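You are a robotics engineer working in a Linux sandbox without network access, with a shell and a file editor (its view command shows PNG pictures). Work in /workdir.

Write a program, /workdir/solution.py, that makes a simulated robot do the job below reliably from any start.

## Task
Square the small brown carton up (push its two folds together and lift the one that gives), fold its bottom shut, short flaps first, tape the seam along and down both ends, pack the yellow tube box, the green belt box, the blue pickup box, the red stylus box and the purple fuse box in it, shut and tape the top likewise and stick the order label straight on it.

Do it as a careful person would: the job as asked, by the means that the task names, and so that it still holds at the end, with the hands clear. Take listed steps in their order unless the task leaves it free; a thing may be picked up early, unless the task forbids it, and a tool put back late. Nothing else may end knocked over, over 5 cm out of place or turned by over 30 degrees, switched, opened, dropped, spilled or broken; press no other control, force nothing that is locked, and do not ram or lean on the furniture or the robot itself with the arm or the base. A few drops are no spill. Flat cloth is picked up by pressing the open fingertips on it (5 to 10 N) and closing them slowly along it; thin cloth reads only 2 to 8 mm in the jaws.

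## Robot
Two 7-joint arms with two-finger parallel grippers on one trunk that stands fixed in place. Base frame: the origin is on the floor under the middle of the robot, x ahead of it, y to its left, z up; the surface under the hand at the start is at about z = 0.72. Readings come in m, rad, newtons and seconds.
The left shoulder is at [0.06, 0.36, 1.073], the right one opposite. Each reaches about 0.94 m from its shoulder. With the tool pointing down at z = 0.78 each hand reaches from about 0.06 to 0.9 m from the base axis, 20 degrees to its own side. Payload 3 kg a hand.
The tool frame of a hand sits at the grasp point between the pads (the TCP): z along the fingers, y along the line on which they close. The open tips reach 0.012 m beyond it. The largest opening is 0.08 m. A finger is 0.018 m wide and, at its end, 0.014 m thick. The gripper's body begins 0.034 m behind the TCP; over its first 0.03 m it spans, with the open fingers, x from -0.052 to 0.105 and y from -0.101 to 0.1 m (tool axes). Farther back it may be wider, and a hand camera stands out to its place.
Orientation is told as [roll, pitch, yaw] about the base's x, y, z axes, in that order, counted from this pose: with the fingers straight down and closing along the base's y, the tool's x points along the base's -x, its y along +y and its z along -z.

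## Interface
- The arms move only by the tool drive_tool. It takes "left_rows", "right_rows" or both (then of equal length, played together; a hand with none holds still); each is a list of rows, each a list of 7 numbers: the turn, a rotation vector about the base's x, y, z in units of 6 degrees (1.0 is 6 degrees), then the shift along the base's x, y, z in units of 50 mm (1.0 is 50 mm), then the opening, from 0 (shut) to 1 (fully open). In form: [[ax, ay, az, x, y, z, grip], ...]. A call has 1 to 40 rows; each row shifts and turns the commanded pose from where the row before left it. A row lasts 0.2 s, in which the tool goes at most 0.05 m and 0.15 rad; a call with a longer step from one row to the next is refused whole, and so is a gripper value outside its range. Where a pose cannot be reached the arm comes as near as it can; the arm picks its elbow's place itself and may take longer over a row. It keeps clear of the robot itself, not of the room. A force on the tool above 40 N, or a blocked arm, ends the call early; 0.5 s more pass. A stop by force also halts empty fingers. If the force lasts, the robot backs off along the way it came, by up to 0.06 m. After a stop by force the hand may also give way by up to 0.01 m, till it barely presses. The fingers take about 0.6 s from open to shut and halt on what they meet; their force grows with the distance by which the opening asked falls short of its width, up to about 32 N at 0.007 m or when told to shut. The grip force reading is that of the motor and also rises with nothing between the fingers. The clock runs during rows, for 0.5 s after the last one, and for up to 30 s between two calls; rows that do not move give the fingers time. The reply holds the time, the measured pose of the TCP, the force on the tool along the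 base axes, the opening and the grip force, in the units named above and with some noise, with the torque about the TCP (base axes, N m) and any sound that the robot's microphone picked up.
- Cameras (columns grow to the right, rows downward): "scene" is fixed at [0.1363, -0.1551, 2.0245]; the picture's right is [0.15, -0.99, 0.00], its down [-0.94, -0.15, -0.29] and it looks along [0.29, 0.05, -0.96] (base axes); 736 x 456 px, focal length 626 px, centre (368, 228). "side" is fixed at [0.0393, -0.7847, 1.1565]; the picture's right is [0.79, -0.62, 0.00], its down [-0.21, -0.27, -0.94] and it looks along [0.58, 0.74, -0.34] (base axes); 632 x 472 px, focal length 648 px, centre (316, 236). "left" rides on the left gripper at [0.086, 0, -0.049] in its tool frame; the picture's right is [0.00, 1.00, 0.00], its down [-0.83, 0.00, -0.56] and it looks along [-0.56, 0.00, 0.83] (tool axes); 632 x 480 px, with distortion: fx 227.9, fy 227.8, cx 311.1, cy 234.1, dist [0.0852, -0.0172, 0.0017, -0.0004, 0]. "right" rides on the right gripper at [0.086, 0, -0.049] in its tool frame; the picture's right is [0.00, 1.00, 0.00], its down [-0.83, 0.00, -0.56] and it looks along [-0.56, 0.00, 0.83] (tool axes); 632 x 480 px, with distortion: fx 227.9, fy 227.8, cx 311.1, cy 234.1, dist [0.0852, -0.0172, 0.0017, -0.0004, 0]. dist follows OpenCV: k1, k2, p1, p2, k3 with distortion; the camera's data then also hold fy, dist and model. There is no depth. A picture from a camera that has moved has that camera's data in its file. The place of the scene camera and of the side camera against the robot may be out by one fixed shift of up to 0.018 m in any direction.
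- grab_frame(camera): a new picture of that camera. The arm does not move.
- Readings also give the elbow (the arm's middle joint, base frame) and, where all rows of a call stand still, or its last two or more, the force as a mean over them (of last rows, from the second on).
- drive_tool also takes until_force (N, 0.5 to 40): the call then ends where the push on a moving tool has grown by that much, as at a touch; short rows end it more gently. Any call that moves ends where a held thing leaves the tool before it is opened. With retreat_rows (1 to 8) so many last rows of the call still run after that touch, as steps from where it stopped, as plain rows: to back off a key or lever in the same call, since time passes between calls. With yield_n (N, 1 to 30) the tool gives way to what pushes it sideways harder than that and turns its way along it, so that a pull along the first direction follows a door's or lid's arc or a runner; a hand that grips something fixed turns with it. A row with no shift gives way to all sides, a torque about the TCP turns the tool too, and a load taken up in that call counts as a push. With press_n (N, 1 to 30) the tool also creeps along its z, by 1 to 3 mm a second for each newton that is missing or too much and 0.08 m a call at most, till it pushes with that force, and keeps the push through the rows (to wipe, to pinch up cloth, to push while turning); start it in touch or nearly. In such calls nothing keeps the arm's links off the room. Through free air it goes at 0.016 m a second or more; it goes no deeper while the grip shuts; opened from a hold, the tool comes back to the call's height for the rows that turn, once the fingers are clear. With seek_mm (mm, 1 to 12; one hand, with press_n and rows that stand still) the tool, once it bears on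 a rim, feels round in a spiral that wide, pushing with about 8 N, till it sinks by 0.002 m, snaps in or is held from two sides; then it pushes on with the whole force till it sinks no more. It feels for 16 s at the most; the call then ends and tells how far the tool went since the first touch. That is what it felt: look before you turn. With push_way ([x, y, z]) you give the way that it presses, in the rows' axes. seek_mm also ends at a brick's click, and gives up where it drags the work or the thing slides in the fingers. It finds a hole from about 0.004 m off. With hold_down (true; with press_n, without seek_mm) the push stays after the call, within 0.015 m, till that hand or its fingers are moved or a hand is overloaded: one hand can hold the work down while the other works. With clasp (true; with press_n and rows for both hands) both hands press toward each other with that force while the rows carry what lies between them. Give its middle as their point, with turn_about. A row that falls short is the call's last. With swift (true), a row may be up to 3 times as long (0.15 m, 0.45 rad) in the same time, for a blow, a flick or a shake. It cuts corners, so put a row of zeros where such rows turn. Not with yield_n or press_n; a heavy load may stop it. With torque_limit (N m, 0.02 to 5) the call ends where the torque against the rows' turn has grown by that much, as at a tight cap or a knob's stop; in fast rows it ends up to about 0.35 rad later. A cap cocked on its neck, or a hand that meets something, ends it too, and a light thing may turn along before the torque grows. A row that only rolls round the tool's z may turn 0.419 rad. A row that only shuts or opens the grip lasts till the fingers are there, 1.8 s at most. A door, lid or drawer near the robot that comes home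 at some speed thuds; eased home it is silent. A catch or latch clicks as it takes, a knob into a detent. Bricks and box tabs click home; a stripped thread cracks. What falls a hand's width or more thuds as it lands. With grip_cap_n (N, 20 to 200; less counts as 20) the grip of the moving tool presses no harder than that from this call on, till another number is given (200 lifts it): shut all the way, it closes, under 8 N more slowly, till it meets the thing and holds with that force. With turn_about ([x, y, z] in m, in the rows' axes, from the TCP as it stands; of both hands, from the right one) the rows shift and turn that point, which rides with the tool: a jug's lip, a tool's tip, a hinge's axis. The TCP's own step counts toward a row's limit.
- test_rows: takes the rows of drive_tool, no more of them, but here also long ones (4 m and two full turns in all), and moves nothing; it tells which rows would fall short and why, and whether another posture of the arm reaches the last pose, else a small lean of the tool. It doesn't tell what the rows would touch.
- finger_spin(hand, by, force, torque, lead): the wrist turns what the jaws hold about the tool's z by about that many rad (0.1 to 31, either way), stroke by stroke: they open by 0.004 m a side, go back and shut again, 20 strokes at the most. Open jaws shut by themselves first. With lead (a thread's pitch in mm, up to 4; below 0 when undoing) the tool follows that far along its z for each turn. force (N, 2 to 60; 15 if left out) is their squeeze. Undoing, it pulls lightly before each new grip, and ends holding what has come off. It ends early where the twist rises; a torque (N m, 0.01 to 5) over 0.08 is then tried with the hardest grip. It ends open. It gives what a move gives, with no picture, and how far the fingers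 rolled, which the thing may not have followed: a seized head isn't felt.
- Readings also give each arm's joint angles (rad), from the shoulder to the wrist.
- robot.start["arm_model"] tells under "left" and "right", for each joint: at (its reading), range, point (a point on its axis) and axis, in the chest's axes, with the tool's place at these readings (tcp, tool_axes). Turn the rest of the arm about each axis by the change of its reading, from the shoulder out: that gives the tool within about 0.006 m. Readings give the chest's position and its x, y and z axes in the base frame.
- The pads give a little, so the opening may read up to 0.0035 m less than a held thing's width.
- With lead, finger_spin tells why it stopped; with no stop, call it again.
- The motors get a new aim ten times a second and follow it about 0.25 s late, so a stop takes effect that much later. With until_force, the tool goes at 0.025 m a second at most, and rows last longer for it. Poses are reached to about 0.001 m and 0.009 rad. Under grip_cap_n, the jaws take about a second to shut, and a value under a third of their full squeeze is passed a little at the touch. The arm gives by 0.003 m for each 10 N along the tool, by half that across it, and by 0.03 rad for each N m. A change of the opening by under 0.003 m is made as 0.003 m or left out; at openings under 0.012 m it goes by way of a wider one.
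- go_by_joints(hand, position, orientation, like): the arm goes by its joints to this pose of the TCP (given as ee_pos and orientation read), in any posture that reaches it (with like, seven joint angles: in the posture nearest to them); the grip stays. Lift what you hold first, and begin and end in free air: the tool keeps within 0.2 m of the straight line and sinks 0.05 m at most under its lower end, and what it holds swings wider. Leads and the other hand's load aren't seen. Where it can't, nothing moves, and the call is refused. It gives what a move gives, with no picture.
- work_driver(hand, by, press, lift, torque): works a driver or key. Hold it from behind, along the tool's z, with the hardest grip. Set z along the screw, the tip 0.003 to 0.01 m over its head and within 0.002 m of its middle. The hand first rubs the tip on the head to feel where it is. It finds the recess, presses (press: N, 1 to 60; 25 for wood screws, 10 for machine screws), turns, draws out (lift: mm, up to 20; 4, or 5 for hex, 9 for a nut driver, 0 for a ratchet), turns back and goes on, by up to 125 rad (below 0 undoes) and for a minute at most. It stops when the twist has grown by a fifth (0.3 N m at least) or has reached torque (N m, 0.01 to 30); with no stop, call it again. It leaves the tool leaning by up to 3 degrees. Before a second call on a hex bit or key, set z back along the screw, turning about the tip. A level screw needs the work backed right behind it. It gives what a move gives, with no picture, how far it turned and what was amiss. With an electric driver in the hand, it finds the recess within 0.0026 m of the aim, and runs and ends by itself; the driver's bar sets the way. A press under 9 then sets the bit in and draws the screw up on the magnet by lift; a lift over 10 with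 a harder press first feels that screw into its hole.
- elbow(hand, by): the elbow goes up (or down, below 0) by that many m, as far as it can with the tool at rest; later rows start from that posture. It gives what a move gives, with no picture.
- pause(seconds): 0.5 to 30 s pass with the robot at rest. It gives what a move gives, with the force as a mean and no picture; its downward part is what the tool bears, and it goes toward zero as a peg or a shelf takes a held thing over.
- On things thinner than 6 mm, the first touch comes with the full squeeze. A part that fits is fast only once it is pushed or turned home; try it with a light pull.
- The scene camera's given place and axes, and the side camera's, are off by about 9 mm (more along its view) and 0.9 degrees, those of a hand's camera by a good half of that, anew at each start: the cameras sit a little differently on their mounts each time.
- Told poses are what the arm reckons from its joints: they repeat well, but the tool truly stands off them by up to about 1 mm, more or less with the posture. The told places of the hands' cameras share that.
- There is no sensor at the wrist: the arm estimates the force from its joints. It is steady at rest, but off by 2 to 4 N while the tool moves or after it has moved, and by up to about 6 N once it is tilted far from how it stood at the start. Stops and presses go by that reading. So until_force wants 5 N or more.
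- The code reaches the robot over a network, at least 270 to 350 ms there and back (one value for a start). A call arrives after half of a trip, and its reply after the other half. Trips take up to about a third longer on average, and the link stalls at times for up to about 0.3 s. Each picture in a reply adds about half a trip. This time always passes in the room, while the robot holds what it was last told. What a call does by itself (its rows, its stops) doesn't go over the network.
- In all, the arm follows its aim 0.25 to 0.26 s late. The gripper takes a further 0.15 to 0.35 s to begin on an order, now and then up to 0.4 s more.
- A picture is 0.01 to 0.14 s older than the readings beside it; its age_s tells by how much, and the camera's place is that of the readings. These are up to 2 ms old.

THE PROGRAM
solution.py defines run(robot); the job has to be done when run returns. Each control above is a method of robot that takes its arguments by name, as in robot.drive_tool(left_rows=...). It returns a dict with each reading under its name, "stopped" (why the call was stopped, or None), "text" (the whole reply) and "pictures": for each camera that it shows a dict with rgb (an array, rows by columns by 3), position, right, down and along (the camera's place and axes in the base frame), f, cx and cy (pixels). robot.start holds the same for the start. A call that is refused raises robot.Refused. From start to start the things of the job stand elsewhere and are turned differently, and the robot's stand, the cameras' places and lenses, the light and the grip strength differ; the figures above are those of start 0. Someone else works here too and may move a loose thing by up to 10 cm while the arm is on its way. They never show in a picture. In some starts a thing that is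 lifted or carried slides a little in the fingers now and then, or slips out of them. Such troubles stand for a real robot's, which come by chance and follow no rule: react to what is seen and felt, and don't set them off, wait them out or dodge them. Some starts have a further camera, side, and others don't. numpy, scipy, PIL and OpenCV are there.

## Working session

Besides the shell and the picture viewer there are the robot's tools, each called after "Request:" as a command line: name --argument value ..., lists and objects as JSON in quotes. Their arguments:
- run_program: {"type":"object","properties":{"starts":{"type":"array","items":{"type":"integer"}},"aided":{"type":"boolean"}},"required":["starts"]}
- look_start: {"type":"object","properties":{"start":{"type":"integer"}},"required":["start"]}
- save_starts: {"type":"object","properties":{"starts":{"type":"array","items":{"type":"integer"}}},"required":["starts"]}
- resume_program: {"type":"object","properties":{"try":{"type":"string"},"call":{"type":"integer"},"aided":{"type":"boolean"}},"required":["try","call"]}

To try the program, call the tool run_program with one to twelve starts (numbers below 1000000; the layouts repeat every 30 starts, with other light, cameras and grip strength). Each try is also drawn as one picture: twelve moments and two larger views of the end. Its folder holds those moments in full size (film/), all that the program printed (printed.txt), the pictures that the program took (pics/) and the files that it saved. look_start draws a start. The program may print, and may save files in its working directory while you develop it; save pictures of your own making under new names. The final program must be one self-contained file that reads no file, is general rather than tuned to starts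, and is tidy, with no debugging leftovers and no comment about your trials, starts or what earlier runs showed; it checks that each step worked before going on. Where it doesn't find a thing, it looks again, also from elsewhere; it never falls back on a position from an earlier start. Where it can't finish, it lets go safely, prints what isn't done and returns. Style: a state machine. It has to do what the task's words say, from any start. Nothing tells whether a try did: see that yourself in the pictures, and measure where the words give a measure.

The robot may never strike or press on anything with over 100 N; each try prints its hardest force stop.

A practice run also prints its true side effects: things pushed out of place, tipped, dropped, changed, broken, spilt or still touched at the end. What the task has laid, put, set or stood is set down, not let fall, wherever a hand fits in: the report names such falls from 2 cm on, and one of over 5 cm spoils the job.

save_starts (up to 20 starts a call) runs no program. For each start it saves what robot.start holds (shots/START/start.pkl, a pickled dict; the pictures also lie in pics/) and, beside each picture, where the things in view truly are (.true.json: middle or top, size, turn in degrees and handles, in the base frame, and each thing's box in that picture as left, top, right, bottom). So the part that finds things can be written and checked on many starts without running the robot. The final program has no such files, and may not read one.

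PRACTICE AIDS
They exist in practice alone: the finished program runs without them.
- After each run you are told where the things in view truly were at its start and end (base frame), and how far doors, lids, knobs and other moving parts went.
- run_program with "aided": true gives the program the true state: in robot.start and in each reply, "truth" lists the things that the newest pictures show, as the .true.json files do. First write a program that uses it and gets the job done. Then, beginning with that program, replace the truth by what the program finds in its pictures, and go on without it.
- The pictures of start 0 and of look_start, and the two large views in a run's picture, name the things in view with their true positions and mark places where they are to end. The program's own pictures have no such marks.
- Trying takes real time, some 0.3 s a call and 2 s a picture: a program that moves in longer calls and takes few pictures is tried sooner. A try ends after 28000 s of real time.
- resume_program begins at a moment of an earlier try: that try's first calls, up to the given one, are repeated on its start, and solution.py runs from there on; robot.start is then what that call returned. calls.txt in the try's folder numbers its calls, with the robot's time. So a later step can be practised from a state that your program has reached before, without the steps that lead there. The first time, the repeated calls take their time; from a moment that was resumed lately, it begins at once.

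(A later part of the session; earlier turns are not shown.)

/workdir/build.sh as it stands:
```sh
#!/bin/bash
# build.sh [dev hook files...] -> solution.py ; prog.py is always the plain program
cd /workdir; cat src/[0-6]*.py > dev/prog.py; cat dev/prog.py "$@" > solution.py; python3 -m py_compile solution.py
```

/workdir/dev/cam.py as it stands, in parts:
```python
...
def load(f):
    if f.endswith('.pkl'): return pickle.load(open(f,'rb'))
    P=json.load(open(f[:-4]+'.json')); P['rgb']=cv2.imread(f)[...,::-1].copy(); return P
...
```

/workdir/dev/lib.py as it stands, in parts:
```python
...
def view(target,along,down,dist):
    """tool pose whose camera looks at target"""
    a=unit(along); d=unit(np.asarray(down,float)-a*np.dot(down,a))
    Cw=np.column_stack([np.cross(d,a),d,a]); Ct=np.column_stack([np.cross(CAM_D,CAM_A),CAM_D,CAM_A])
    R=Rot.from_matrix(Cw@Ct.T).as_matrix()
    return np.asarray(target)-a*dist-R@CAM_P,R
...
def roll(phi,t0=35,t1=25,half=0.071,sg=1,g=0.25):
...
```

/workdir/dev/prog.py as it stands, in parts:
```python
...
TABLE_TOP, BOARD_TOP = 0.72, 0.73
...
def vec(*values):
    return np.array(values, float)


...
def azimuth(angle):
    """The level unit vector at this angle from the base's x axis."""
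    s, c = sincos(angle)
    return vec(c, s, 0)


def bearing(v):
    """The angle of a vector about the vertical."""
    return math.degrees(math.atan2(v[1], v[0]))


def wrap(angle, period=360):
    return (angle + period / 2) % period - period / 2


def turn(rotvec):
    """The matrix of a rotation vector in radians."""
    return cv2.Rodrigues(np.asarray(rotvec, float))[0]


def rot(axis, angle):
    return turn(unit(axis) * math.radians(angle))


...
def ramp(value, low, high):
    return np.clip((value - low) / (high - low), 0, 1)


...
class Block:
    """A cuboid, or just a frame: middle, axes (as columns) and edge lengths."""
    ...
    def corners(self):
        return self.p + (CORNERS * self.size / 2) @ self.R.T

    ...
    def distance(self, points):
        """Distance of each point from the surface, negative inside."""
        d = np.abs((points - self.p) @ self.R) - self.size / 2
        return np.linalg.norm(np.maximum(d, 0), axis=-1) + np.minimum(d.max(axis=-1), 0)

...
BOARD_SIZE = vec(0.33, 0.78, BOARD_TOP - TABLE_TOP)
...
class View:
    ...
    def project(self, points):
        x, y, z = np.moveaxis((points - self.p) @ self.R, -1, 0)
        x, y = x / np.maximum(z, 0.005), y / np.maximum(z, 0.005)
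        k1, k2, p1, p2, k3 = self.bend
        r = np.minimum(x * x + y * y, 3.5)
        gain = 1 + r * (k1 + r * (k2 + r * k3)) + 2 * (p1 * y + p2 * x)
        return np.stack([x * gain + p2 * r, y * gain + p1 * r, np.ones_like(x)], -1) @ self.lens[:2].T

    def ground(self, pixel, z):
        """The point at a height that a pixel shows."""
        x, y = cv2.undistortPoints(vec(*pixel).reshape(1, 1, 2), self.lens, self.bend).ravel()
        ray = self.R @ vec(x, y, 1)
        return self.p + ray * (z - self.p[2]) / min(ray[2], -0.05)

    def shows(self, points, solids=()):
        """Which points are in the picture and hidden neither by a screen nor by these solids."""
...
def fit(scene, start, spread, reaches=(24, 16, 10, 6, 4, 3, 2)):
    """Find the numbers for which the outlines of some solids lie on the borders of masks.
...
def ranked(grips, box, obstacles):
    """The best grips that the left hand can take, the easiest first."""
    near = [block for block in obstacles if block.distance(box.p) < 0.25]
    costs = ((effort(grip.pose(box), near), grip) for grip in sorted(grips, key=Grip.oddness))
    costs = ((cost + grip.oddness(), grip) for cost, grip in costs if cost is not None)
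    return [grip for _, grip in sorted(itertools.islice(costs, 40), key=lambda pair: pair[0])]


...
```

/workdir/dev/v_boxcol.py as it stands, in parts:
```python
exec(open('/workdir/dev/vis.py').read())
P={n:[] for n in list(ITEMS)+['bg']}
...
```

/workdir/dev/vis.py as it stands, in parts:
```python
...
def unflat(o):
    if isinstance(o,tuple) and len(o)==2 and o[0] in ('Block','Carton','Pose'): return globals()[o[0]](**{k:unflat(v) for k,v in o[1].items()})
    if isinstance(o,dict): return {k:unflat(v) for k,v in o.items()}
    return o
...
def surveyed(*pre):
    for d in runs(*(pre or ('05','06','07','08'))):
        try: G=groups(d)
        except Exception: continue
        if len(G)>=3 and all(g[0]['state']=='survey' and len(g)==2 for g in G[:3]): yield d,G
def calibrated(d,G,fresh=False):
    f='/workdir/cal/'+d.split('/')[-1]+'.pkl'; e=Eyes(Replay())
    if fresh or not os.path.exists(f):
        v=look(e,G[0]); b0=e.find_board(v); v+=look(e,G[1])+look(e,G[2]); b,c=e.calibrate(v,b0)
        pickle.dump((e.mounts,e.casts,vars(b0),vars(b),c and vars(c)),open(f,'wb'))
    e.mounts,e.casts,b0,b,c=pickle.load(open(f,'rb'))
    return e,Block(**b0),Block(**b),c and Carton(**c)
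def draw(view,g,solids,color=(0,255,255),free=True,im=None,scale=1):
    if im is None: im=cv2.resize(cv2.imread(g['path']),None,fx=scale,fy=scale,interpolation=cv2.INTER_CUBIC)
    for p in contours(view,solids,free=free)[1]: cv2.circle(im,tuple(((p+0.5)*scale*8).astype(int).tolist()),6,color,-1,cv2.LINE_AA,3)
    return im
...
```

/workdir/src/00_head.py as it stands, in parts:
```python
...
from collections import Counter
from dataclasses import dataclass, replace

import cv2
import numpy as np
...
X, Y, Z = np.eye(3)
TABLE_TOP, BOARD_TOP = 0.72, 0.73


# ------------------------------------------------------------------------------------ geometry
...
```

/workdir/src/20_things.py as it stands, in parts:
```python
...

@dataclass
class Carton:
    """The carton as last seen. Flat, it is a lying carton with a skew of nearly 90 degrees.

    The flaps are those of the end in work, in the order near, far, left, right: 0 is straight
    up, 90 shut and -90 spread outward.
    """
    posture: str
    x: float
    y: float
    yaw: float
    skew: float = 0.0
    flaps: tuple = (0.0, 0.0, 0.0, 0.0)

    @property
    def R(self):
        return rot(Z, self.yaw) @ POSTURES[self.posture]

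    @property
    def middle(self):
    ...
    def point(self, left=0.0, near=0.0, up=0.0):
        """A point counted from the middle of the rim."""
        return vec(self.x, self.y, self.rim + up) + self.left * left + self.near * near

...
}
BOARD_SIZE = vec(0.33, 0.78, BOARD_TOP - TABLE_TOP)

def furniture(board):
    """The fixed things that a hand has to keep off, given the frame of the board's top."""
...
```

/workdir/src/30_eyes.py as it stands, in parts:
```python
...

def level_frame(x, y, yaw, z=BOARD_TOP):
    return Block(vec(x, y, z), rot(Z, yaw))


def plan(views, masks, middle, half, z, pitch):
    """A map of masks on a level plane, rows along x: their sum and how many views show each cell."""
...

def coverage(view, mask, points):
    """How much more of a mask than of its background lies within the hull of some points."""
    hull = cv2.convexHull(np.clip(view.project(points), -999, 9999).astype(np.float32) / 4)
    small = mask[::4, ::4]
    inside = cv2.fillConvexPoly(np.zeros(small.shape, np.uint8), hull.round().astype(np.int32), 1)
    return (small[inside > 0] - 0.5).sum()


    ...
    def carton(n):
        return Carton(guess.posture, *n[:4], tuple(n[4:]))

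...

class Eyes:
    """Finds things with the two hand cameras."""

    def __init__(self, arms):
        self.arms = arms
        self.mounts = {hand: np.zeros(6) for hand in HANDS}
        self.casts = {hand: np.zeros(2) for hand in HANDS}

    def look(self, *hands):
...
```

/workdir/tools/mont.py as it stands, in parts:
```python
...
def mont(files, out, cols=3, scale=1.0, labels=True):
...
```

View /workdir/v/a.png

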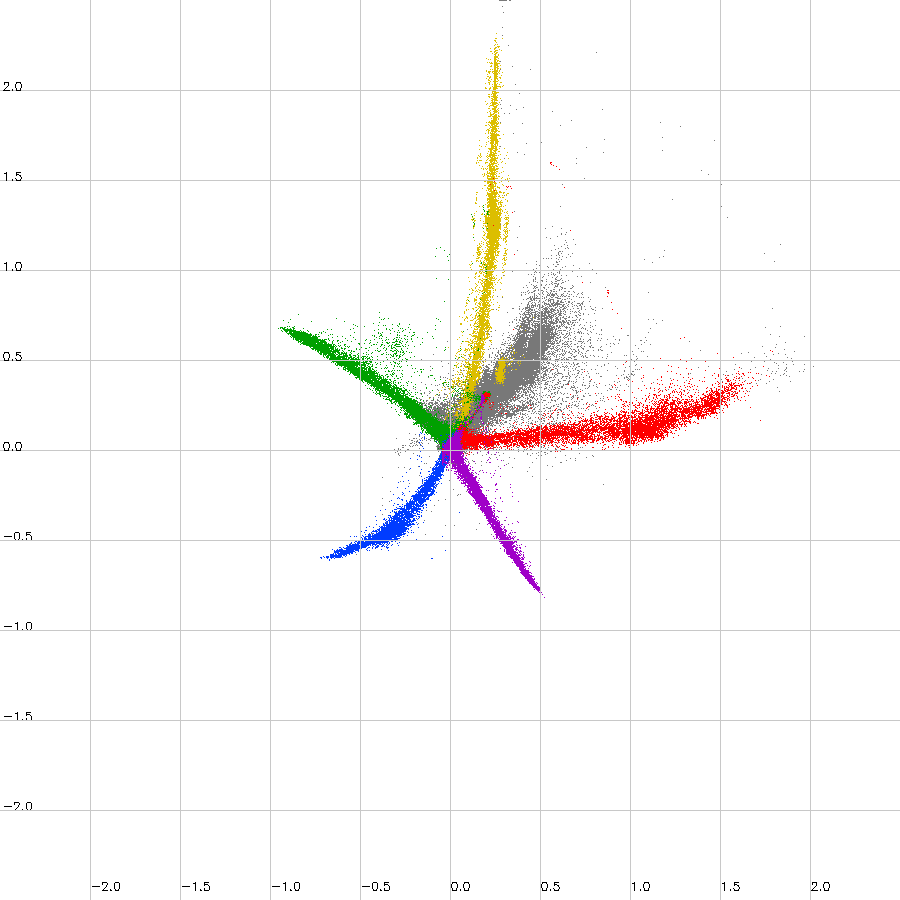

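```bash
cd /workdir; export OMP_NUM_THREADS=1; python3 - <<'E'
import re
s=open('src/20_things.py').read()
a=s.index('@dataclass\nclass Item'); b=s.index('BOARD_SIZE =')
s=s[:a]+'''@dataclass
class Item:
    """A box to pack and its place in the carton."""
    colour: tuple       # its hue, how far off that may be, and the least saturation
    size: tuple         # along the seam, across it and upward when packed
    near: float         # its middle, along the seam
    left: float         # and across it
    base: float = 0.0   # height of the box that it lies on


RED = (7, 16, 0.45)
ITEMS = {
    "yellow tube box": Item((83, 11, 0.6), (0.085, 0.034, 0.034), -0.050, 0.008),
    "green belt box": Item((141, 16, 0.44), (0.075, 0.045, 0.022), -0.050, 0.008, base=0.034),
    "blue pickup box": Item((232, 30, 0.22), (0.048, 0.048, 0.034), 0.057, 0.004),
    "red stylus box": Item(RED, (0.030, 0.036, 0.026), 0.012, -0.012),
    "purple fuse box": Item((302, 24, 0.22), (0.055, 0.030, 0.022), 0.057, 0.004, base=0.034),
}
'''+s[b:]
open('src/20_things.py','w').write(s)
s=open('src/30_eyes.py').read()
s=s.replace('''def level_frame(''','''def colour_mask(view, colour):
    hue, tolerance, least = colour
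    off = np.abs(wrap(np.degrees(np.arctan2(view.yellow, view.warm)) - hue))
    return (ramp(np.hypot(view.warm, view.yellow), 0.72 * least, 1.28 * least)
            * ramp(off, tolerance + 4, tolerance - 4))


def level_frame(''')
s=s.replace('''def coverage(''','''def densest(views, masks, middle, half, z, window):
    """The place on a level plane around which the masks are strongest, and their mean there."""
    points, total, count = plan(views, masks, middle, half, z, 0.004)
    density = cv2.blur((total / np.maximum(count, 1)).astype(np.float32),
                       tuple(round(side / 0.004) for side in window[::-1]))
    return points.reshape(-1, 3)[density.argmax()], density.max()


def coverage(''')
s=s.replace('''class Eyes:''','''def fit_block(views, masks, guess, level, reaches):
    """The block that fits best near a guess, and the support for it."""
    def block(n):
        return replace(guess, p=guess.p + n[:3], R=turn(n[3:]) @ guess.R)

    rise, tilt = (1e-5, 1e-4) if level else (0.008, 0.25)
    numbers, support = fit(lambda n: [(view, mask, [block(n)]) for view, mask in zip(views, masks)],
                           np.zeros(6), [0.02, 0.02, rise, tilt, tilt, 0.6], reaches)
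    return block(numbers), support


def resting(place, yaw, size, board):
    """A box that lies level on the board, or on the table if its middle is off the board."""
    on_board = furniture(board)[0].distance(vec(*place[:2], BOARD_TOP - 0.005)) < 0
    return Block(vec(*place[:2], (BOARD_TOP if on_board else TABLE_TOP) + size[2] / 2),
                 rot(Z, yaw), size)


def measure_box(views, masks, place, size, board):
    """The box that lies near a place on a given face, level unless the pictures say otherwise."""
    box, _ = max((fit_block(views, masks, resting(place, yaw, size, board), True, (20, 12, 8, 5, 3))
                  for yaw in range(0, 180, 30)), key=lambda pair: pair[1])
    free, support = fit_block(views, masks, box, False, (12, 8, 6, 4, 3, 2, 2))
    level, level_support = fit_block(
        views, masks, resting(free.p, bearing(free.R[:, 0]), size, board), True, (6, 4, 3, 2))
    return (level, level_support) if level_support > support - 0.06 else (free, support - 0.06)


class Eyes:''')
s=s.rstrip()+'''

    def find_box(self, views, name, board, expected=None):
        """A box, with its z axis upward and its other axes as near as can be to the expected."""
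        item = ITEMS[name]
        masks = [colour_mask(view, item.colour) for view in views]
        place, density = densest(views, masks, board.point(0.05, 0.2, 0), (0.3, 0.42),
                                 BOARD_TOP + 0.015, (0.044, 0.044))
        if density < 0.12:
            return None
        views, masks = zip(*[pair for pair in zip(views, masks) if pair[0].shows(place[None])[0]]
                           or zip(views, masks))
        fits = [measure_box(views, masks, place, np.roll(item.size, k), board) for k in range(3)]
        box, self.support = max(fits, key=lambda pair: pair[1] + 0.1 * (pair[0].size[2] == item.size[2]))
        self.fits = [round(f[1], 2) for f in fits]
        if self.support < 0.25:
            return None
        turns = [Block(box.p, box.R @ rot(Z, 90 * k), box.size[[k % 2, 1 - k % 2, 2]]) for k in range(4)]
        return min(turns, key=lambda other: np.abs(other.corners() - (expected or box).corners()).sum())


'''
open('src/30_eyes.py','w').write(s)
E
./build.sh; cat > dev/v_box.py <<'E'
exec(open('/workdir/dev/vis.py').read())
from multiprocessing import Pool
cv2.setNumThreads(1)
def cmp(bx,t):
    d=(bx.p-vec(*t['centre']))*1000; tilt=math.degrees(math.acos(min(1,bx.R[2,2]))); L=int(np.argmax(bx.size[:2])); per=90 if abs(bx.size[0]-bx.size[1])<0.001 else 180
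    return np.r_[d,wrap(bearing(bx.R[:,L])-t['yaw'],per),tilt-min(t['tilt'],abs(t['tilt']-90),abs(t['tilt']-180))]
def one(a):
    d,G=a; e,_,b,c=calibrated(d,G); out=[]; nm=d.split('/')[-1].replace('start','')
    V=look(e,G[0])+look(e,G[1])+look(e,G[2]); T=G[2][-1]['truth']
    jobs=[('S',G[2][0],V,n,T[n]) for n in ITEMS] if 'S' in MODE else []
    for gs in G[3:]:
        g=gs[0]
        if 'H' in MODE and g['state'] in('pack','clear') and len(gs)==1 and g['cam']=='left':
            p=unflat(g['aim'])['left']; tgt=p.p+p.R[:,2]*0.09; n=min(ITEMS,key=lambda n:np.linalg.norm(vec(*g['truth'][n]['centre'])-tgt))
            if np.linalg.norm(vec(*g['truth'][n]['centre'])-tgt)<0.04 and p.p[2]<0.9: jobs.append(('H',g,look(e,gs),n,g['truth'][n]))
    for kind,g,V,n,t in jobs:
        t0=time.time(); e.support=0; e.fits=None; bx=e.find_box(V,n,b); out.append((kind,nm+':'+g['path'].split('/')[-1][:3],n,t,bx,e.support,e.fits,time.time()-t0))
    return out
MODE=sys.argv[1]
with Pool(2) as P: R=sum(P.map(one,list(surveyed(*sys.argv[2:]))),[])
pickle.dump(R,open('/tmp/box.pkl','wb')); good={'S':[],'H':[]}
for kind,nm,n,t,bx,s,fits,dt in R:
    err=bx and cmp(bx,t); lim=(4,6,6) if kind=='S' else (2,3,4)
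    if bx is None or np.abs(err[:3]).max()>lim[0] or abs(err[3])>lim[1] or abs(err[4])>lim[2] or abs(bx.size[2]-ITEMS[n].size[2])>0.001 or s<0.4: print(kind,nm,n[:6],'tilt',t['tilt'],'s%.2f'%s,fits,bx and (np.round(err).astype(int),bx.size[2]))
    else: good[kind].append(np.r_[err,s,dt])
for k,v in good.items():
    if v: print(k,len(v),'of',sum(r[0]==k for r in R),'mean',np.round(np.mean(v,0),2),'sd',np.round(np.std(v,0),2))
E
time python3 dev/v_box.py SH 061 057
```

```text
S 061_1:011 green  tilt 0 s0.38 [np.float64(0.38), np.float64(0.34), np.float64(0.28)] (array([  4,   5,   0, -11,   0]), np.float64(0.022))
S 061_17:011 green  tilt 0 s0.45 [np.float64(0.45), np.float64(0.45), np.float64(0.3)] (array([  5,   2,   0, -11,   0]), np.float64(0.022))
S 061_17:011 red st tilt 0 s0.63 [np.float64(0.63), np.float64(0.6), np.float64(0.68)] (array([ 3,  2, -1, -1, 21]), np.float64(0.026))
S 061_17:011 purple tilt 0 s0.63 [np.float64(0.63), np.float64(0.59), np.float64(0.4)] (array([ 1,  1,  0, -1,  7]), np.float64(0.022))
H 061_17:130 yellow tilt 90 s0.88 [np.float64(0.88), np.float64(0.88), np.float64(0.63)] (array([2, 0, 4, 0, 5]), np.float64(0.034))
S 061_23:012 green  tilt 0 s0.46 [np.float64(0.28), np.float64(0.46), np.float64(0.32)] (array([-5, -1, 18,  2,  8]), np.float64(0.045))
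H 061_23:109 yellow tilt 0 s0.43 [np.float64(0.43), np.float64(0.43), np.float64(0.48)] (array([ 1, 26,  0,  0,  0]), np.float64(0.034))
S 061_3:012 green  tilt 0 s0.43 [np.float64(0.29), np.float64(0.43), np.float64(0.26)] (array([-5, -1, 16,  2, 10]), np.float64(0.045))
H 061_3:129 yellow tilt 0 s0.54 [np.float64(0.42), np.float64(0.42), np.float64(0.54)] (array([-1, 26, 26, -1,  4]), np.float64(0.085))
S 061_4:011 yellow tilt 0 s0.37 [np.float64(0.37), np.float64(0.37), np.float64(0.29)] (array([ 14,   0,   0, -20,   0]), np.float64(0.034))
S 061_4:011 green  tilt 0 s0.44 [np.float64(0.25), np.float64(0.44), np.float64(0.22)] (array([-9, -3, 18,  6, 17]), np.float64(0.045))
H 061_4:126 yellow tilt 0 s0.43 [np.float64(0.43), np.float64(0.43), np.float64(0.49)] (array([ 1, 25,  0,  0,  0]), np.float64(0.034))
H 061_4:158 blue p tilt 13 s0.70 [np.float64(0.7), np.float64(0.59), np.float64(0.59)] (array([  3,  -2,  -3,   4, -10]), np.float64(0.034))
S 061_58:012 green  tilt 7 s0.40 [np.float64(0.4), np.float64(0.29), np.float64(0.15)] (array([ 14,  10, -14,   7,  13]), np.float64(0.022))
H 061_58:018 red st tilt 0 s0.76 [np.float64(0.76), np.float64(0.59), np.float64(0.46)] (array([ 0, -1,  4, -2,  2]), np.float64(0.026))
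S 061_6:012 yellow tilt 23 s0.81 [np.float64(0.81), np.float64(0.81), np.float64(0.23)] (array([-4, -2, -2,  3,  9]), np.float64(0.034))
S 061_6:012 green  tilt 0 s0.54 [np.float64(0.54), np.float64(0.36), np.float64(0.24)] (array([ 4,  1,  3,  1, 28]), np.float64(0.022))
S 057_1:011 green  tilt 0 s0.38 [np.float64(0.38), np.float64(0.34), np.float64(0.29)] (array([  4,   5,   0, -11,   0]), np.float64(0.022))
S 057_12:011 green  tilt 0 s0.51 [np.float64(0.33), np.float64(0.51), np.float64(0.3)] (array([-7, -2, 17,  5, 14]), np.float64(0.045))
S 057_12:011 red st tilt 0 s0.71 [np.float64(0.18), np.float64(0.67), np.float64(0.71)] (array([246, 528,   2,  60,   6]), np.float64(0.03))
S 057_26:012 green  tilt 0 s0.48 [np.float64(0.28), np.float64(0.48), np.float64(0.28)] (array([-8, -1, 17,  4, 13]), np.float64(0.045))
H 057_26:124 yellow tilt 0 s0.45 [np.float64(0.45), np.float64(0.45), np.float64(0.54)] (array([-2, 22,  0,  0,  0]), np.float64(0.034))
S 057_3:011 green  tilt 0 s0.42 [np.float64(0.42), np.float64(0.42), np.float64(0.25)] (array([5, 1, 0, 1, 0]), np.float64(0.022))
S 057_6:012 yellow tilt 23 s0.81 [np.float64(0.81), np.float64(0.81), np.float64(0.24)] (array([-4, -2, -2,  3, 10]), np.float64(0.034))
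S 48 of 65 mean [ 0.4   0.95 -0.15  0.01 -0.04  0.69  0.78] sd [0.95 0.97 0.57 1.1  0.99 0.09 0.13]
H 33 of 40 mean [ 0.36 -0.01 -0.    0.04  0.    0.85  0.2 ] sd [0.62 0.65 0.   0.37 0.   0.09 0.01]
real	0m31.364s
user	1m0.714s
sys	0m0.338s
```

```bash
cd /workdir; export OMP_NUM_THREADS=1; cat > dev/v_bshow.py <<'E'
exec(open('/workdir/dev/vis.py').read())
R=pickle.load(open('/tmp/box.pkl','rb')); ims=[]
for a in sys.argv[1:]:
    r,n,col=a.split(':'); d,G=[x for x in surveyed(r[:3]) if x[0].endswith('start'+r[4:])][0]; e,_,b,c=calibrated(d,G)
    kind,nm,name,t,bx,s,fits,dt=[x for x in R if x[1]==r+':'+n and x[2].startswith(col)][0]
    gs=[x for x in G if x[0]['path'].split('/')[-1][:3]==n][0]; gs=[G[0],G[1],G[2]] if kind=='S' else [gs]
    for g2 in gs:
      for v,g in zip(look(e,g2),g2):
        p=vec(*t['centre'])
        if not v.shows(p[None])[0]: continue
        u,w=v.project(p).astype(int); h=int(np.clip(228*0.06/np.linalg.norm(v.p-p),25,90)); k=200/(2*h)
        im=draw(v,g,[bx] if bx else [Block(p,np.eye(3),np.ones(3)*0.01)],(255,0,255),scale=k); m=cv2.resize((colour_mask(v,ITEMS[name].colour)*255).astype(np.uint8),None,fx=k,fy=k,interpolation=cv2.INTER_NEAREST)
        crop=lambda I:cv2.getRectSubPix(I,(200,200),((u+.5)*k,(w+.5)*k))
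        o=np.vstack([crop(im),cv2.cvtColor(crop(m),cv2.COLOR_GRAY2BGR)]); cv2.putText(o,a,(2,212),0,0.45,(0,255,255)); ims.append(o)
mont(ims,'/workdir/v/a.png',9)
E
python3 dev/v_bshow.py 061_23:012:g 061_23:109:y 061_3:129:y 061_4:011:y 061_58:012:g 061_4:158:b 057_12:011:r 061_17:130:y 061_58:018:r
```

```text
(no output)
```

View /workdir/v/a.png

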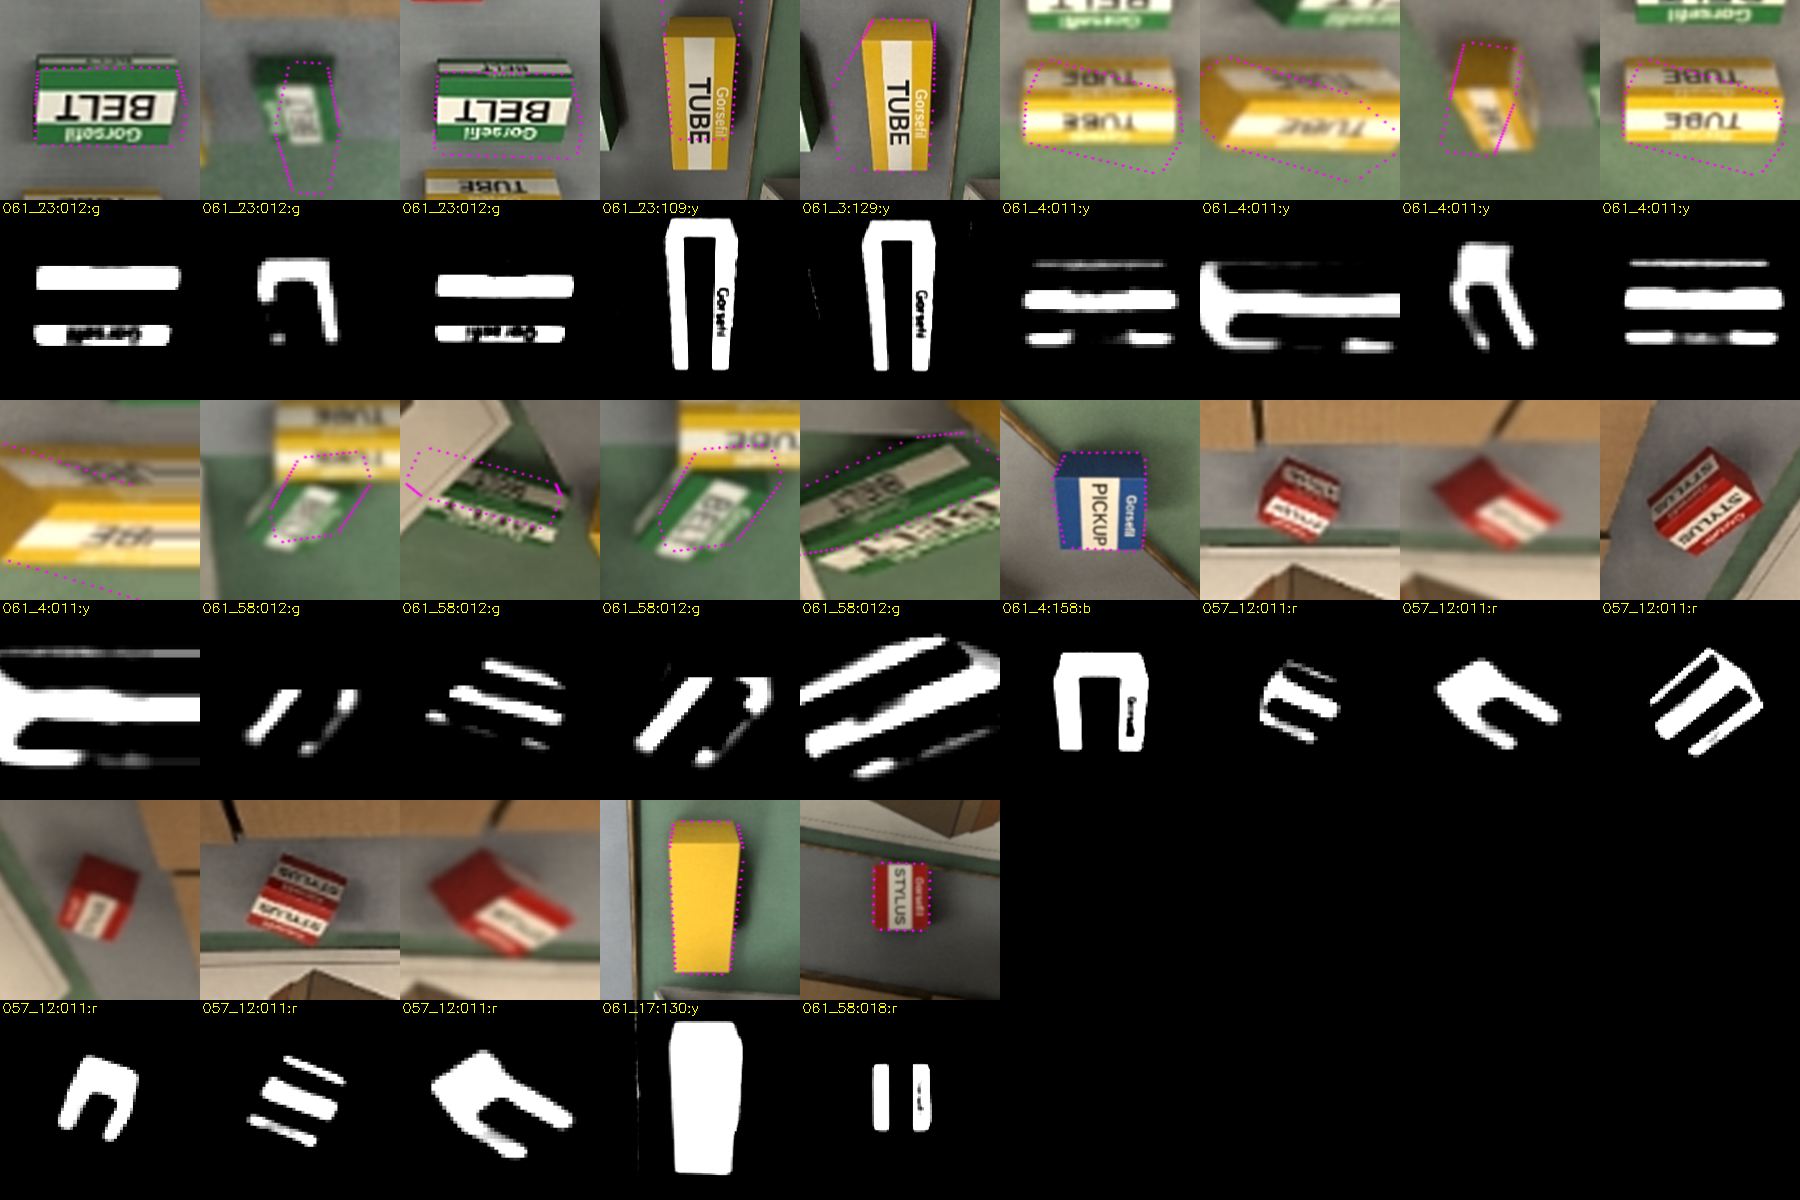

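```bash
cd /workdir; export OMP_NUM_THREADS=1; python3 - <<'E'
s=open('src/30_eyes.py').read()
a=s.index('def densest('); b=s.index('def coverage(')
s=s[:a]+'''def dense_places(views, masks, middle, half, z, window, least):
    """The places on a level plane around which the masks are strong, the strongest first."""
    points, total, count = plan(views, masks, middle, half, z, 0.004)
    density = cv2.blur((total / np.maximum(count, 1)).astype(np.float32),
                       tuple(round(side / 0.004) for side in window[::-1]))
    places = []
    while density.max() > least and len(places) < 4:
        places.append(points.reshape(-1, 3)[density.argmax()])
        density[np.linalg.norm(points - places[-1], axis=-1) < 0.08] = 0
    return places


def hull_of(view, mask, place, radius):
    """The filled convex hull of the patches of a mask that lie around a place, or None."""
    reach = Block(place, np.eye(3), vec(2 * radius, 2 * radius, 0.05))
    around = np.clip(view.project(reach.corners()), -999, 9999).astype(np.int32)
    inside = cv2.fillConvexPoly(np.zeros(mask.shape, np.uint8), cv2.convexHull(around), 1)
    count, patches = cv2.connectedComponents((mask > 0.4).astype(np.uint8) * inside)
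    weights = np.bincount(patches.ravel(), (mask > 0.8).ravel(), count)
    weights[0] = 0
    if weights.max() < 15:
        return None
    pixels = cv2.findNonZero((weights > 0.03 * weights.max())[patches].astype(np.uint8))
    hull = cv2.fillConvexPoly(np.zeros(mask.shape, np.uint8), cv2.convexHull(pixels), 1)
    return cv2.GaussianBlur(hull.astype(np.float32), (0, 0), 0.6)


'''+s[b:]
a=s.index('def measure_box('); b=s.index('class Eyes:')
s=s[:a]+'''def measure_box(views, masks, size, board):
    """The box that fills some hulls and lies on a given face, level unless they say otherwise."""
    view, mask = max(zip(views, masks), key=lambda pair: pair[1].sum())
    place = view.ground(np.argwhere(mask > 0.5).mean(axis=0)[::-1], BOARD_TOP + size[2] / 2)
    box, _ = max((fit_block(views, masks, resting(place, yaw, size, board), True, (20, 12, 8, 5, 3))
                  for yaw in range(0, 180, 30)), key=lambda pair: pair[1])
    free, support = fit_block(views, masks, box, False, (12, 8, 6, 4, 3, 2, 2))
    level, level_support = fit_block(
        views, masks, resting(free.p, bearing(free.R[:, 0]), size, board), True, (6, 4, 3, 2))
    margin = 0.25 if lies_flat(level, board) else 0.0
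    return max((level, level_support), (free, support - margin), key=lambda pair: pair[1])


'''+s[b:]
s=s.replace('''def measure_box(''','''def lies_flat(box, board):
    """Whether a box is so far from the board's edge that it cannot be tilted over it."""
    outline = replace(furniture(board)[0], size=BOARD_SIZE + Z)
    return outline.distance(box.p) < -0.008 or outline.distance(box.corners()).min() > 0.004


def measure_box(''')
a=s.index('    def find_box(')
s=s[:a]+'''    def find_box(self, views, name, board, expected=None):
        """A box, with its z axis upward and its other axes as near as can be to the expected."""
        item = ITEMS[name]
        masks = [colour_mask(view, item.colour) for view in views]
        best, box = 0.3, None
        for place in dense_places(views, masks, board.point(0.03, 0.19, 0), (0.27, 0.4),
                                  BOARD_TOP + 0.015, (0.044, 0.044), 0.1):
            hulls = [(view, hull_of(view, mask, place, 0.8 * max(item.size) + 0.015))
                     for view, mask in zip(views, masks) if view.shows(place[None])[0]]
            hulls = [pair for pair in hulls if pair[1] is not None]
            for k in range(3 if hulls else 0):
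                found, support = measure_box(*zip(*hulls), np.roll(item.size, k), board)
                support -= 0.0 if k == 0 else 0.12      # boxes mostly lie on their usual face
                self.fits.append(round(float(support), 2))
                if support > best:
                    best, box = support, found
        self.support = best
        if box is None or expected is None:
            return box
        turns = [Block(box.p, box.R @ rot(Z, 90 * k), box.size[[k % 2, 1 - k % 2, 2]]) for k in range(4)]
        return min(turns, key=lambda other: np.abs(other.corners() - expected.corners()).sum())


'''
open('src/30_eyes.py','w').write(s)
E
./build.sh; sed -i 's/e.fits=None/e.fits=[]/; s/,bx.size\[2\]))/.tolist(),float(bx.size[2])))/; s/astype(int)\.tolist/astype(int).tolist/' dev/v_box.py; grep -n "tolist" dev/v_box.py | cut -c1-50; time python3 dev/v_box.py SH 061 057
```

```text
24:    if bx is None or np.abs(err[:3]).max()>lim[
S 061_1:011 yellow tilt 23 s0.87 [0.87, 0.76, 0.18, 0.6, 0.48, 0.21] ([1, 6, -5, 3, 4], 0.034)
H 061_17:130 yellow tilt 90 s0.71 [0.71, 0.59, 0.42] ([2, 2, 8, 0, 8], 0.034)
H 061_23:185 purple tilt 0 s0.97 [0.97, 0.34, 0.47] ([0, 2, 0, 0, 0], 0.022)
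H 061_4:158 blue p tilt 13 s0.84 [0.84, 0.64, 0.64, 0.51, 0.27, 0.27] ([2, 0, -1, 5, -8], 0.034)
S 061_58:012 yellow tilt 0 s0.63 [0.63, 0.51, 0.17, 0.55, 0.43, 0.07] ([4, 0, 0, 0, 0], 0.034)
S 061_58:012 green  tilt 7 s0.52 [0.52, 0.4, 0.06] ([4, 0, 0, 2, 0], 0.022)
H 061_58:018 red st tilt 0 s0.72 [0.72, 0.61, 0.59] ([0, -1, 0, -4, 0], 0.026)
S 061_6:012 yellow tilt 23 s0.80 [0.8, 0.68, 0.09] ([-4, -3, -1, 3, 2], 0.034)
S 057_1:011 yellow tilt 23 s0.61 [0.61, 0.49, 0.18, 0.61, 0.49, 0.21] ([4, 8, -6, 3, 5], 0.034)
S 60 of 65 mean [ 0.1   0.53 -0.06  0.18 -0.29  0.76  0.93] sd [1.17 0.92 0.3  1.29 0.98 0.11 0.28]
H 36 of 40 mean [ 0.26  0.11  0.   -0.05  0.    0.95  0.22] sd [0.63 0.62 0.   0.4  0.   0.07 0.07]
real	0m37.480s
user	1m11.896s
sys	0m0.480s
```

```bash
cd /workdir; export OMP_NUM_THREADS=1; python3 - <<'E'
s=open('dev/v_bshow.py').read()
s=s.replace("m=cv2.resize((colour_mask(v,ITEMS[name].colour)*255)","m0=colour_mask(v,ITEMS[name].colour); hl=hull_of(v,m0,p,0.8*max(ITEMS[name].size)+0.015); m=cv2.resize(((m0*0.7+(0 if hl is None else hl*0.3))*255)").replace("k=200/(2*h)","k=300/(2*h)").replace("(200,200)","(300,300)").replace("(2,212)","(2,312)").replace("a.png',9","a.png',6")
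open('dev/v_bshow.py','w').write(s)
E
python3 dev/v_bshow.py 061_1:011:y 061_17:130:y 061_4:158:b 061_58:018:r 061_23:185:p
```

```text
(no output)
```

View /workdir/v/a.png

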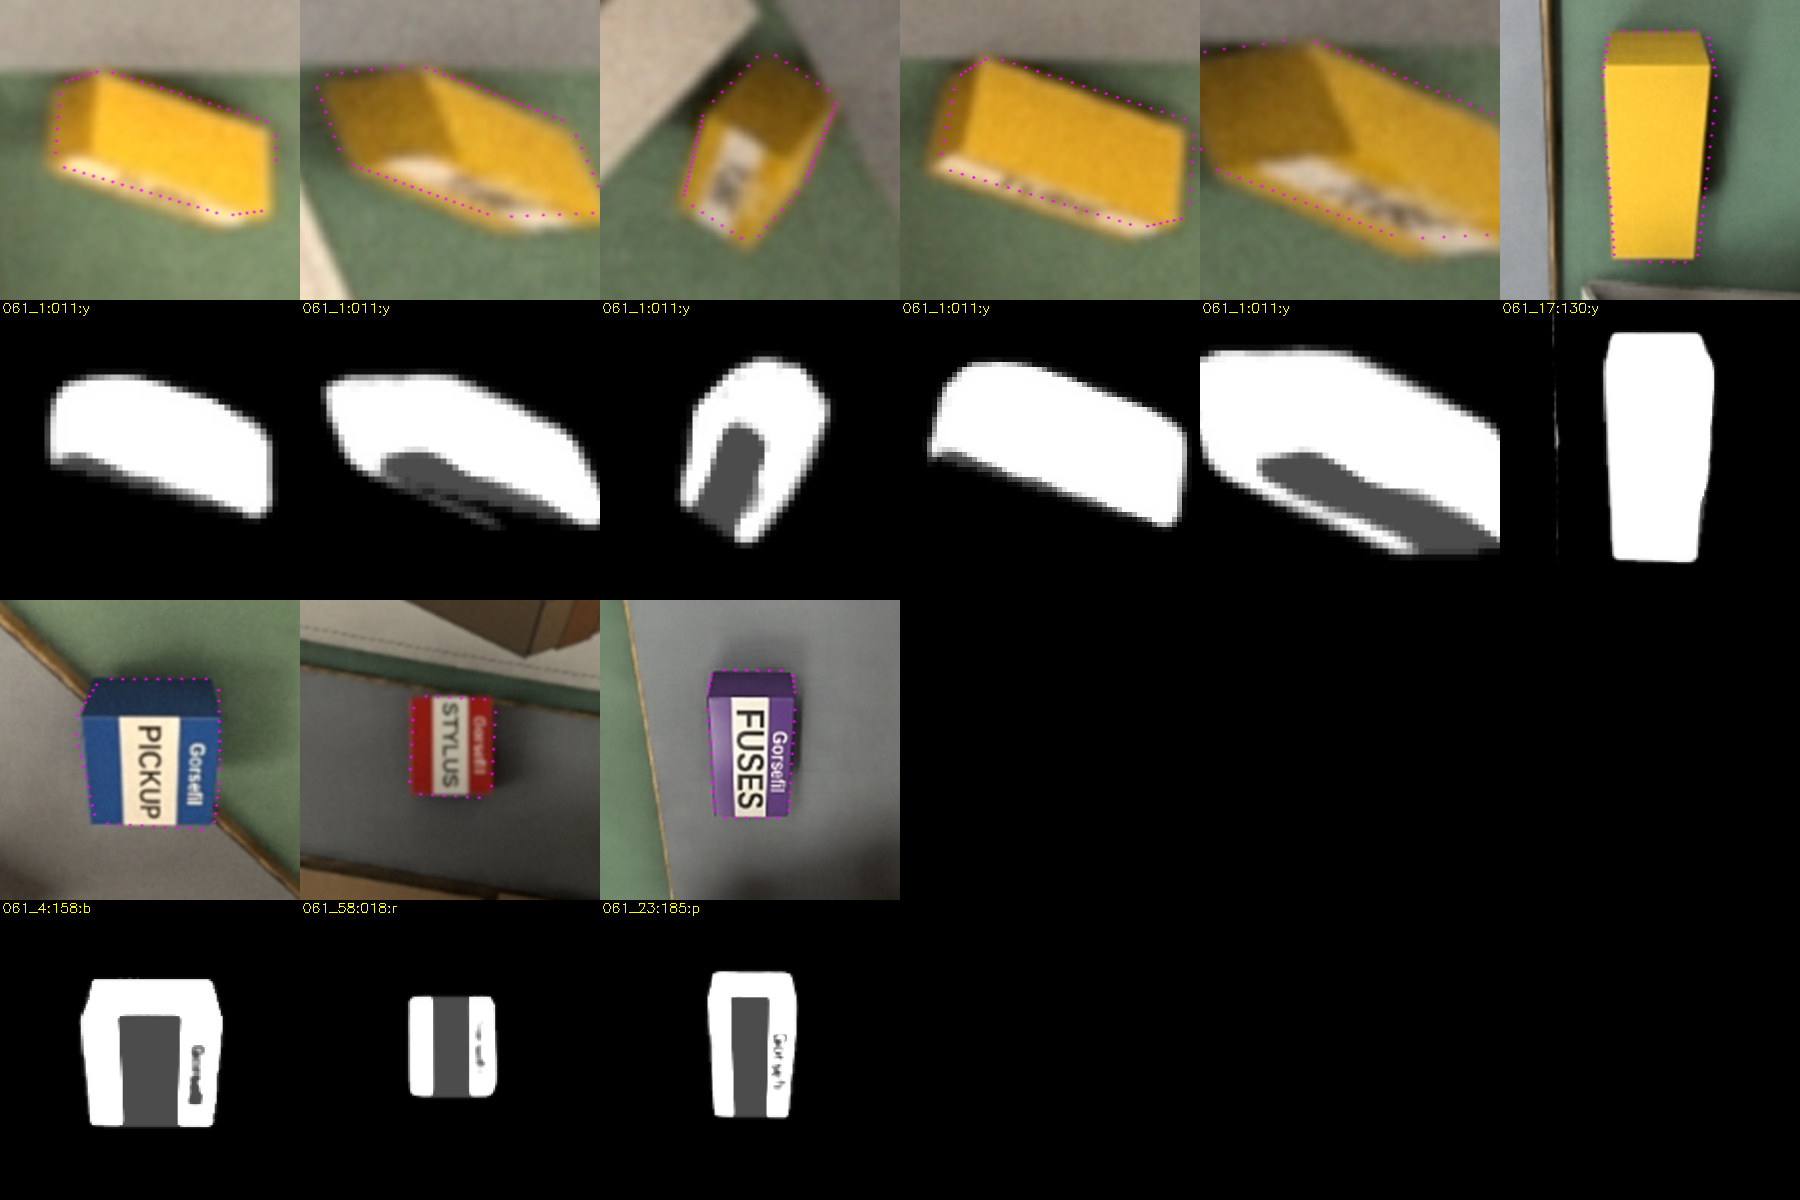

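```bash
cd /workdir; export OMP_NUM_THREADS=1; python3 - <<'E'
s=open('src/30_eyes.py').read()
s=s.replace('''    return (ramp(np.hypot(view.warm, view.yellow), 0.72 * least, 1.28 * least)
            * ramp(off, tolerance + 4, tolerance - 4))
''','''    mask = (ramp(np.hypot(view.warm, view.yellow), 0.72 * least, 1.28 * least)
            * ramp(off, tolerance + 4, tolerance - 4))
    chroma = np.ptp(np.exp([view.light + view.warm, view.light, view.light - view.yellow]), axis=0)
    peak = cv2.dilate(chroma * mask, np.ones((5, 5)))
    return mask * ramp(chroma / (peak + 1), 0.4, 0.6)       # without the blur round bright patches
''')
a=s.index('def lies_flat('); b=s.index('class Eyes:')
s=s[:a]+'''def measure_box(views, masks, size, board):
    """The box that fills some hulls and lies on a given face, level or tilted off the board."""
    def best(guesses, level):
        return max((fit_block(views, masks, guess, level, (16, 12, 8, 6, 4, 3, 2, 2))
                    for guess in guesses), key=lambda pair: pair[1])

    view, mask = max(zip(views, masks), key=lambda pair: pair[1].sum())
    place = view.ground(np.argwhere(mask > 0.5).mean(axis=0)[::-1], BOARD_TOP + size[2] / 2)
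    box, _ = best([resting(place, yaw, size, board) for yaw in range(0, 180, 30)], True)
    level, support = best([resting(box.p, bearing(box.R[:, 0]), size, board)], True)
    free, free_support = best([box] + [replace(box, R=rot(azimuth(angle), 16) @ box.R)
                                       for angle in range(0, 360, 90)], False)
    outline = replace(furniture(board)[0], size=BOARD_SIZE + Z)
    at_edge = outline.distance(free.p) > -0.008 and outline.distance(free.corners()).min() < 0.015
    free_support -= 0.03 if at_edge else 0.25
    return (level, support) if support > free_support else (free, free_support)


'''+s[b:]
open('src/30_eyes.py','w').write(s)
E
./build.sh; time python3 dev/v_box.py SH 061 057 063
```

```text
S 061_1:011 yellow tilt 23 s0.87 [0.87, 0.75, 0.26, 0.84, 0.72, 0.24] ([2, 6, -4, 1, 6], 0.034)
S 061_23:012 green  tilt 0 s0.54 [0.54, 0.41, 0.22, 0.53, 0.37, 0.2] ([4, 0, 2, 1, 27], 0.022)
S 061_23:012 blue p tilt 0 s0.75 [0.75, 0.53, 0.53] ([0, 4, -7, 1, 5], 0.034)
S 061_58:012 green  tilt 7 s0.48 [0.48, 0.38, 0.21] ([4, -1, 0, 2, 0], 0.022)
S 061_6:012 yellow tilt 23 s0.92 [0.92, 0.8, 0.1] ([-6, -1, 1, -11, 11], 0.034)
S 057_1:011 yellow tilt 23 s0.88 [0.88, 0.76, 0.27, 0.84, 0.72, 0.25] ([2, 6, -4, 1, 5], 0.034)
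S 057_6:012 yellow tilt 23 s0.89 [0.89, 0.77, 0.11] ([-5, -1, 0, -9, 9], 0.034)
S 063_1:013 yellow tilt 23 s0.89 [0.89, 0.77, 0.26, 0.85, 0.73, 0.24] ([2, 6, -5, 1, 7], 0.034)
S 063_6:012 yellow tilt 23 s0.92 [0.92, 0.8, 0.11] ([-6, -2, 1, -10, 11], 0.034)
S 66 of 75 mean [ 0.    0.78 -0.09  0.2  -0.12  0.75  2.64] sd [1.11 0.88 0.34 1.08 0.5  0.12 1.15]
H 40 of 40 mean [ 0.29  0.01 -0.05 -0.06  0.05  0.98  0.66] sd [0.6  0.72 0.29 0.35 0.29 0.06 0.23]
real	1m59.315s
user	3m52.728s
sys	0m1.134s
```

```bash
cd /workdir; export OMP_NUM_THREADS=1; python3 - <<'E'
s=open('src/30_eyes.py').read()
a=s.index('def fit_block('); b=s.index('class Eyes:')
s=s[:a]+'''def fit_box(views, masks, guess, floor, tilt):
    """The box that fits best near a guess, with its lowest corner on a floor, and its support."""
    def box(n):
        R = turn(n[2:]) @ guess.R
        height = (np.hypot(R[2], 0.02) - 0.02 * (1 - R[2] ** 2)) @ guess.size / 2
        return Block(vec(n[0], n[1], floor + height), R, guess.size)

    numbers, support = fit(lambda n: [(view, mask, [box(n)]) for view, mask in zip(views, masks)],
                           [*guess.p[:2], 0, 0, 0], [0.02, 0.02, tilt, tilt, 0.6],
                           (16, 12, 8, 6, 4, 3, 2, 2))
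    return support, box(numbers)


def measure_box(views, masks, size, board):
    """The box that fills some hulls and lies on a given face, level or tilted, and its support."""
    view, mask = max(zip(views, masks), key=lambda pair: pair[1].sum())
    place = view.ground(np.argwhere(mask > 0.5).mean(axis=0)[::-1], BOARD_TOP + size[2] / 2)
    off_board = replace(furniture(board)[0], size=BOARD_SIZE + Z).distance(place)
    floors = [BOARD_TOP] * int(off_board < 0.015) + [TABLE_TOP] * int(off_board > -0.015)
    support, level = max((fit_box(views, masks, Block(place, rot(Z, yaw), size), floor, 1e-4)
                          for yaw in range(0, 180, 30) for floor in floors), key=first)
    tilted_support, tilted = max(
        (fit_box(views, masks, replace(level, R=rot(azimuth(angle), 16) @ level.R), floors[-1], 0.25)
         for angle in range(0, 360, 90)), key=first)
    doubt = 0.03 if -0.015 < off_board < 0.06 else 0.25     # boxes tilt over the board's edge
    return max((support, level), (tilted_support - doubt, tilted), key=first)


'''+s[b:]
s=s.replace("found, support = measure_box","support, found = measure_box")
open('src/30_eyes.py','w').write(s)
s=open('src/00_head.py').read()
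s=s.replace("from dataclasses import dataclass, replace\n","from dataclasses import dataclass, replace\nfrom operator import itemgetter\n").replace("TABLE_TOP, BOARD_TOP = 0.72, 0.73\n","TABLE_TOP, BOARD_TOP = 0.72, 0.73\nFIRST = itemgetter(0)\n")
open('src/00_head.py','w').write(s)
E
sed -i 's/key=first/key=FIRST/g; s/key=lambda pair: pair\[0\]/key=FIRST/g' src/*.py; ./build.sh; time python3 dev/v_box.py SH 061 057 063
```

```text
S 061_58:012 green  tilt 7 s0.49 [0.49, 0.19, 0.19] ([5, 0, 0, 3, 1], 0.022)
S 063_6:012 yellow tilt 23 s0.87 [0.87, 0.75, 0.45] ([-7, -1, 2, -3, 11], 0.034)
S 73 of 75 mean [-0.01  0.8  -0.1  -0.1  -0.18  0.75  2.33] sd [1.09 0.88 0.32 1.31 0.61 0.11 1.12]
H 40 of 40 mean [ 0.29  0.02 -0.03 -0.04 -0.02  0.98  0.54] sd [0.6  0.71 0.19 0.27 0.14 0.06 0.24]
real	1m42.078s
user	3m15.070s
sys	0m0.852s
```

```bash
cd /workdir; export OMP_NUM_THREADS=1; cat > dev/v_g0.py <<'E'
exec(open('/workdir/dev/vis.py').read())
ims=[]
for d,G in list(surveyed('061')):
    t=[gs[0] for gs in G if gs[0]['state']=='tape']
    print(d[-11:],[(g['path'][-13:-10],g['truth']['red tape gun']['seen']-g['n']) for g in t])
    if d.endswith(('t4','t3','58')): ims+=[g['path'] for g in t[:2]]
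mont(ims,'/workdir/v/a.png',3,1)
E
python3 dev/v_g0.py
```

```text
/061_start1 [('053', -30), ('058', 0)]
061_start17 [('077', -47), ('083', 0), ('239', -14), ('243', 0)]
061_start23 [('056', -31), ('061', 0), ('220', -130), ('224', 0), ('266', -31), ('271', 0), ('/27', 0)]
/061_start3 [('075', -35), ('081', 0), ('226', -42), ('230', 0), ('248', -12), ('264', -11)]
/061_start4 [('073', -34), ('078', 0), ('235', -14), ('239', 0)]
061_start58 [('073', -34), ('106', -25)]
/061_start6 [('065', -38), ('071', 0)]
```

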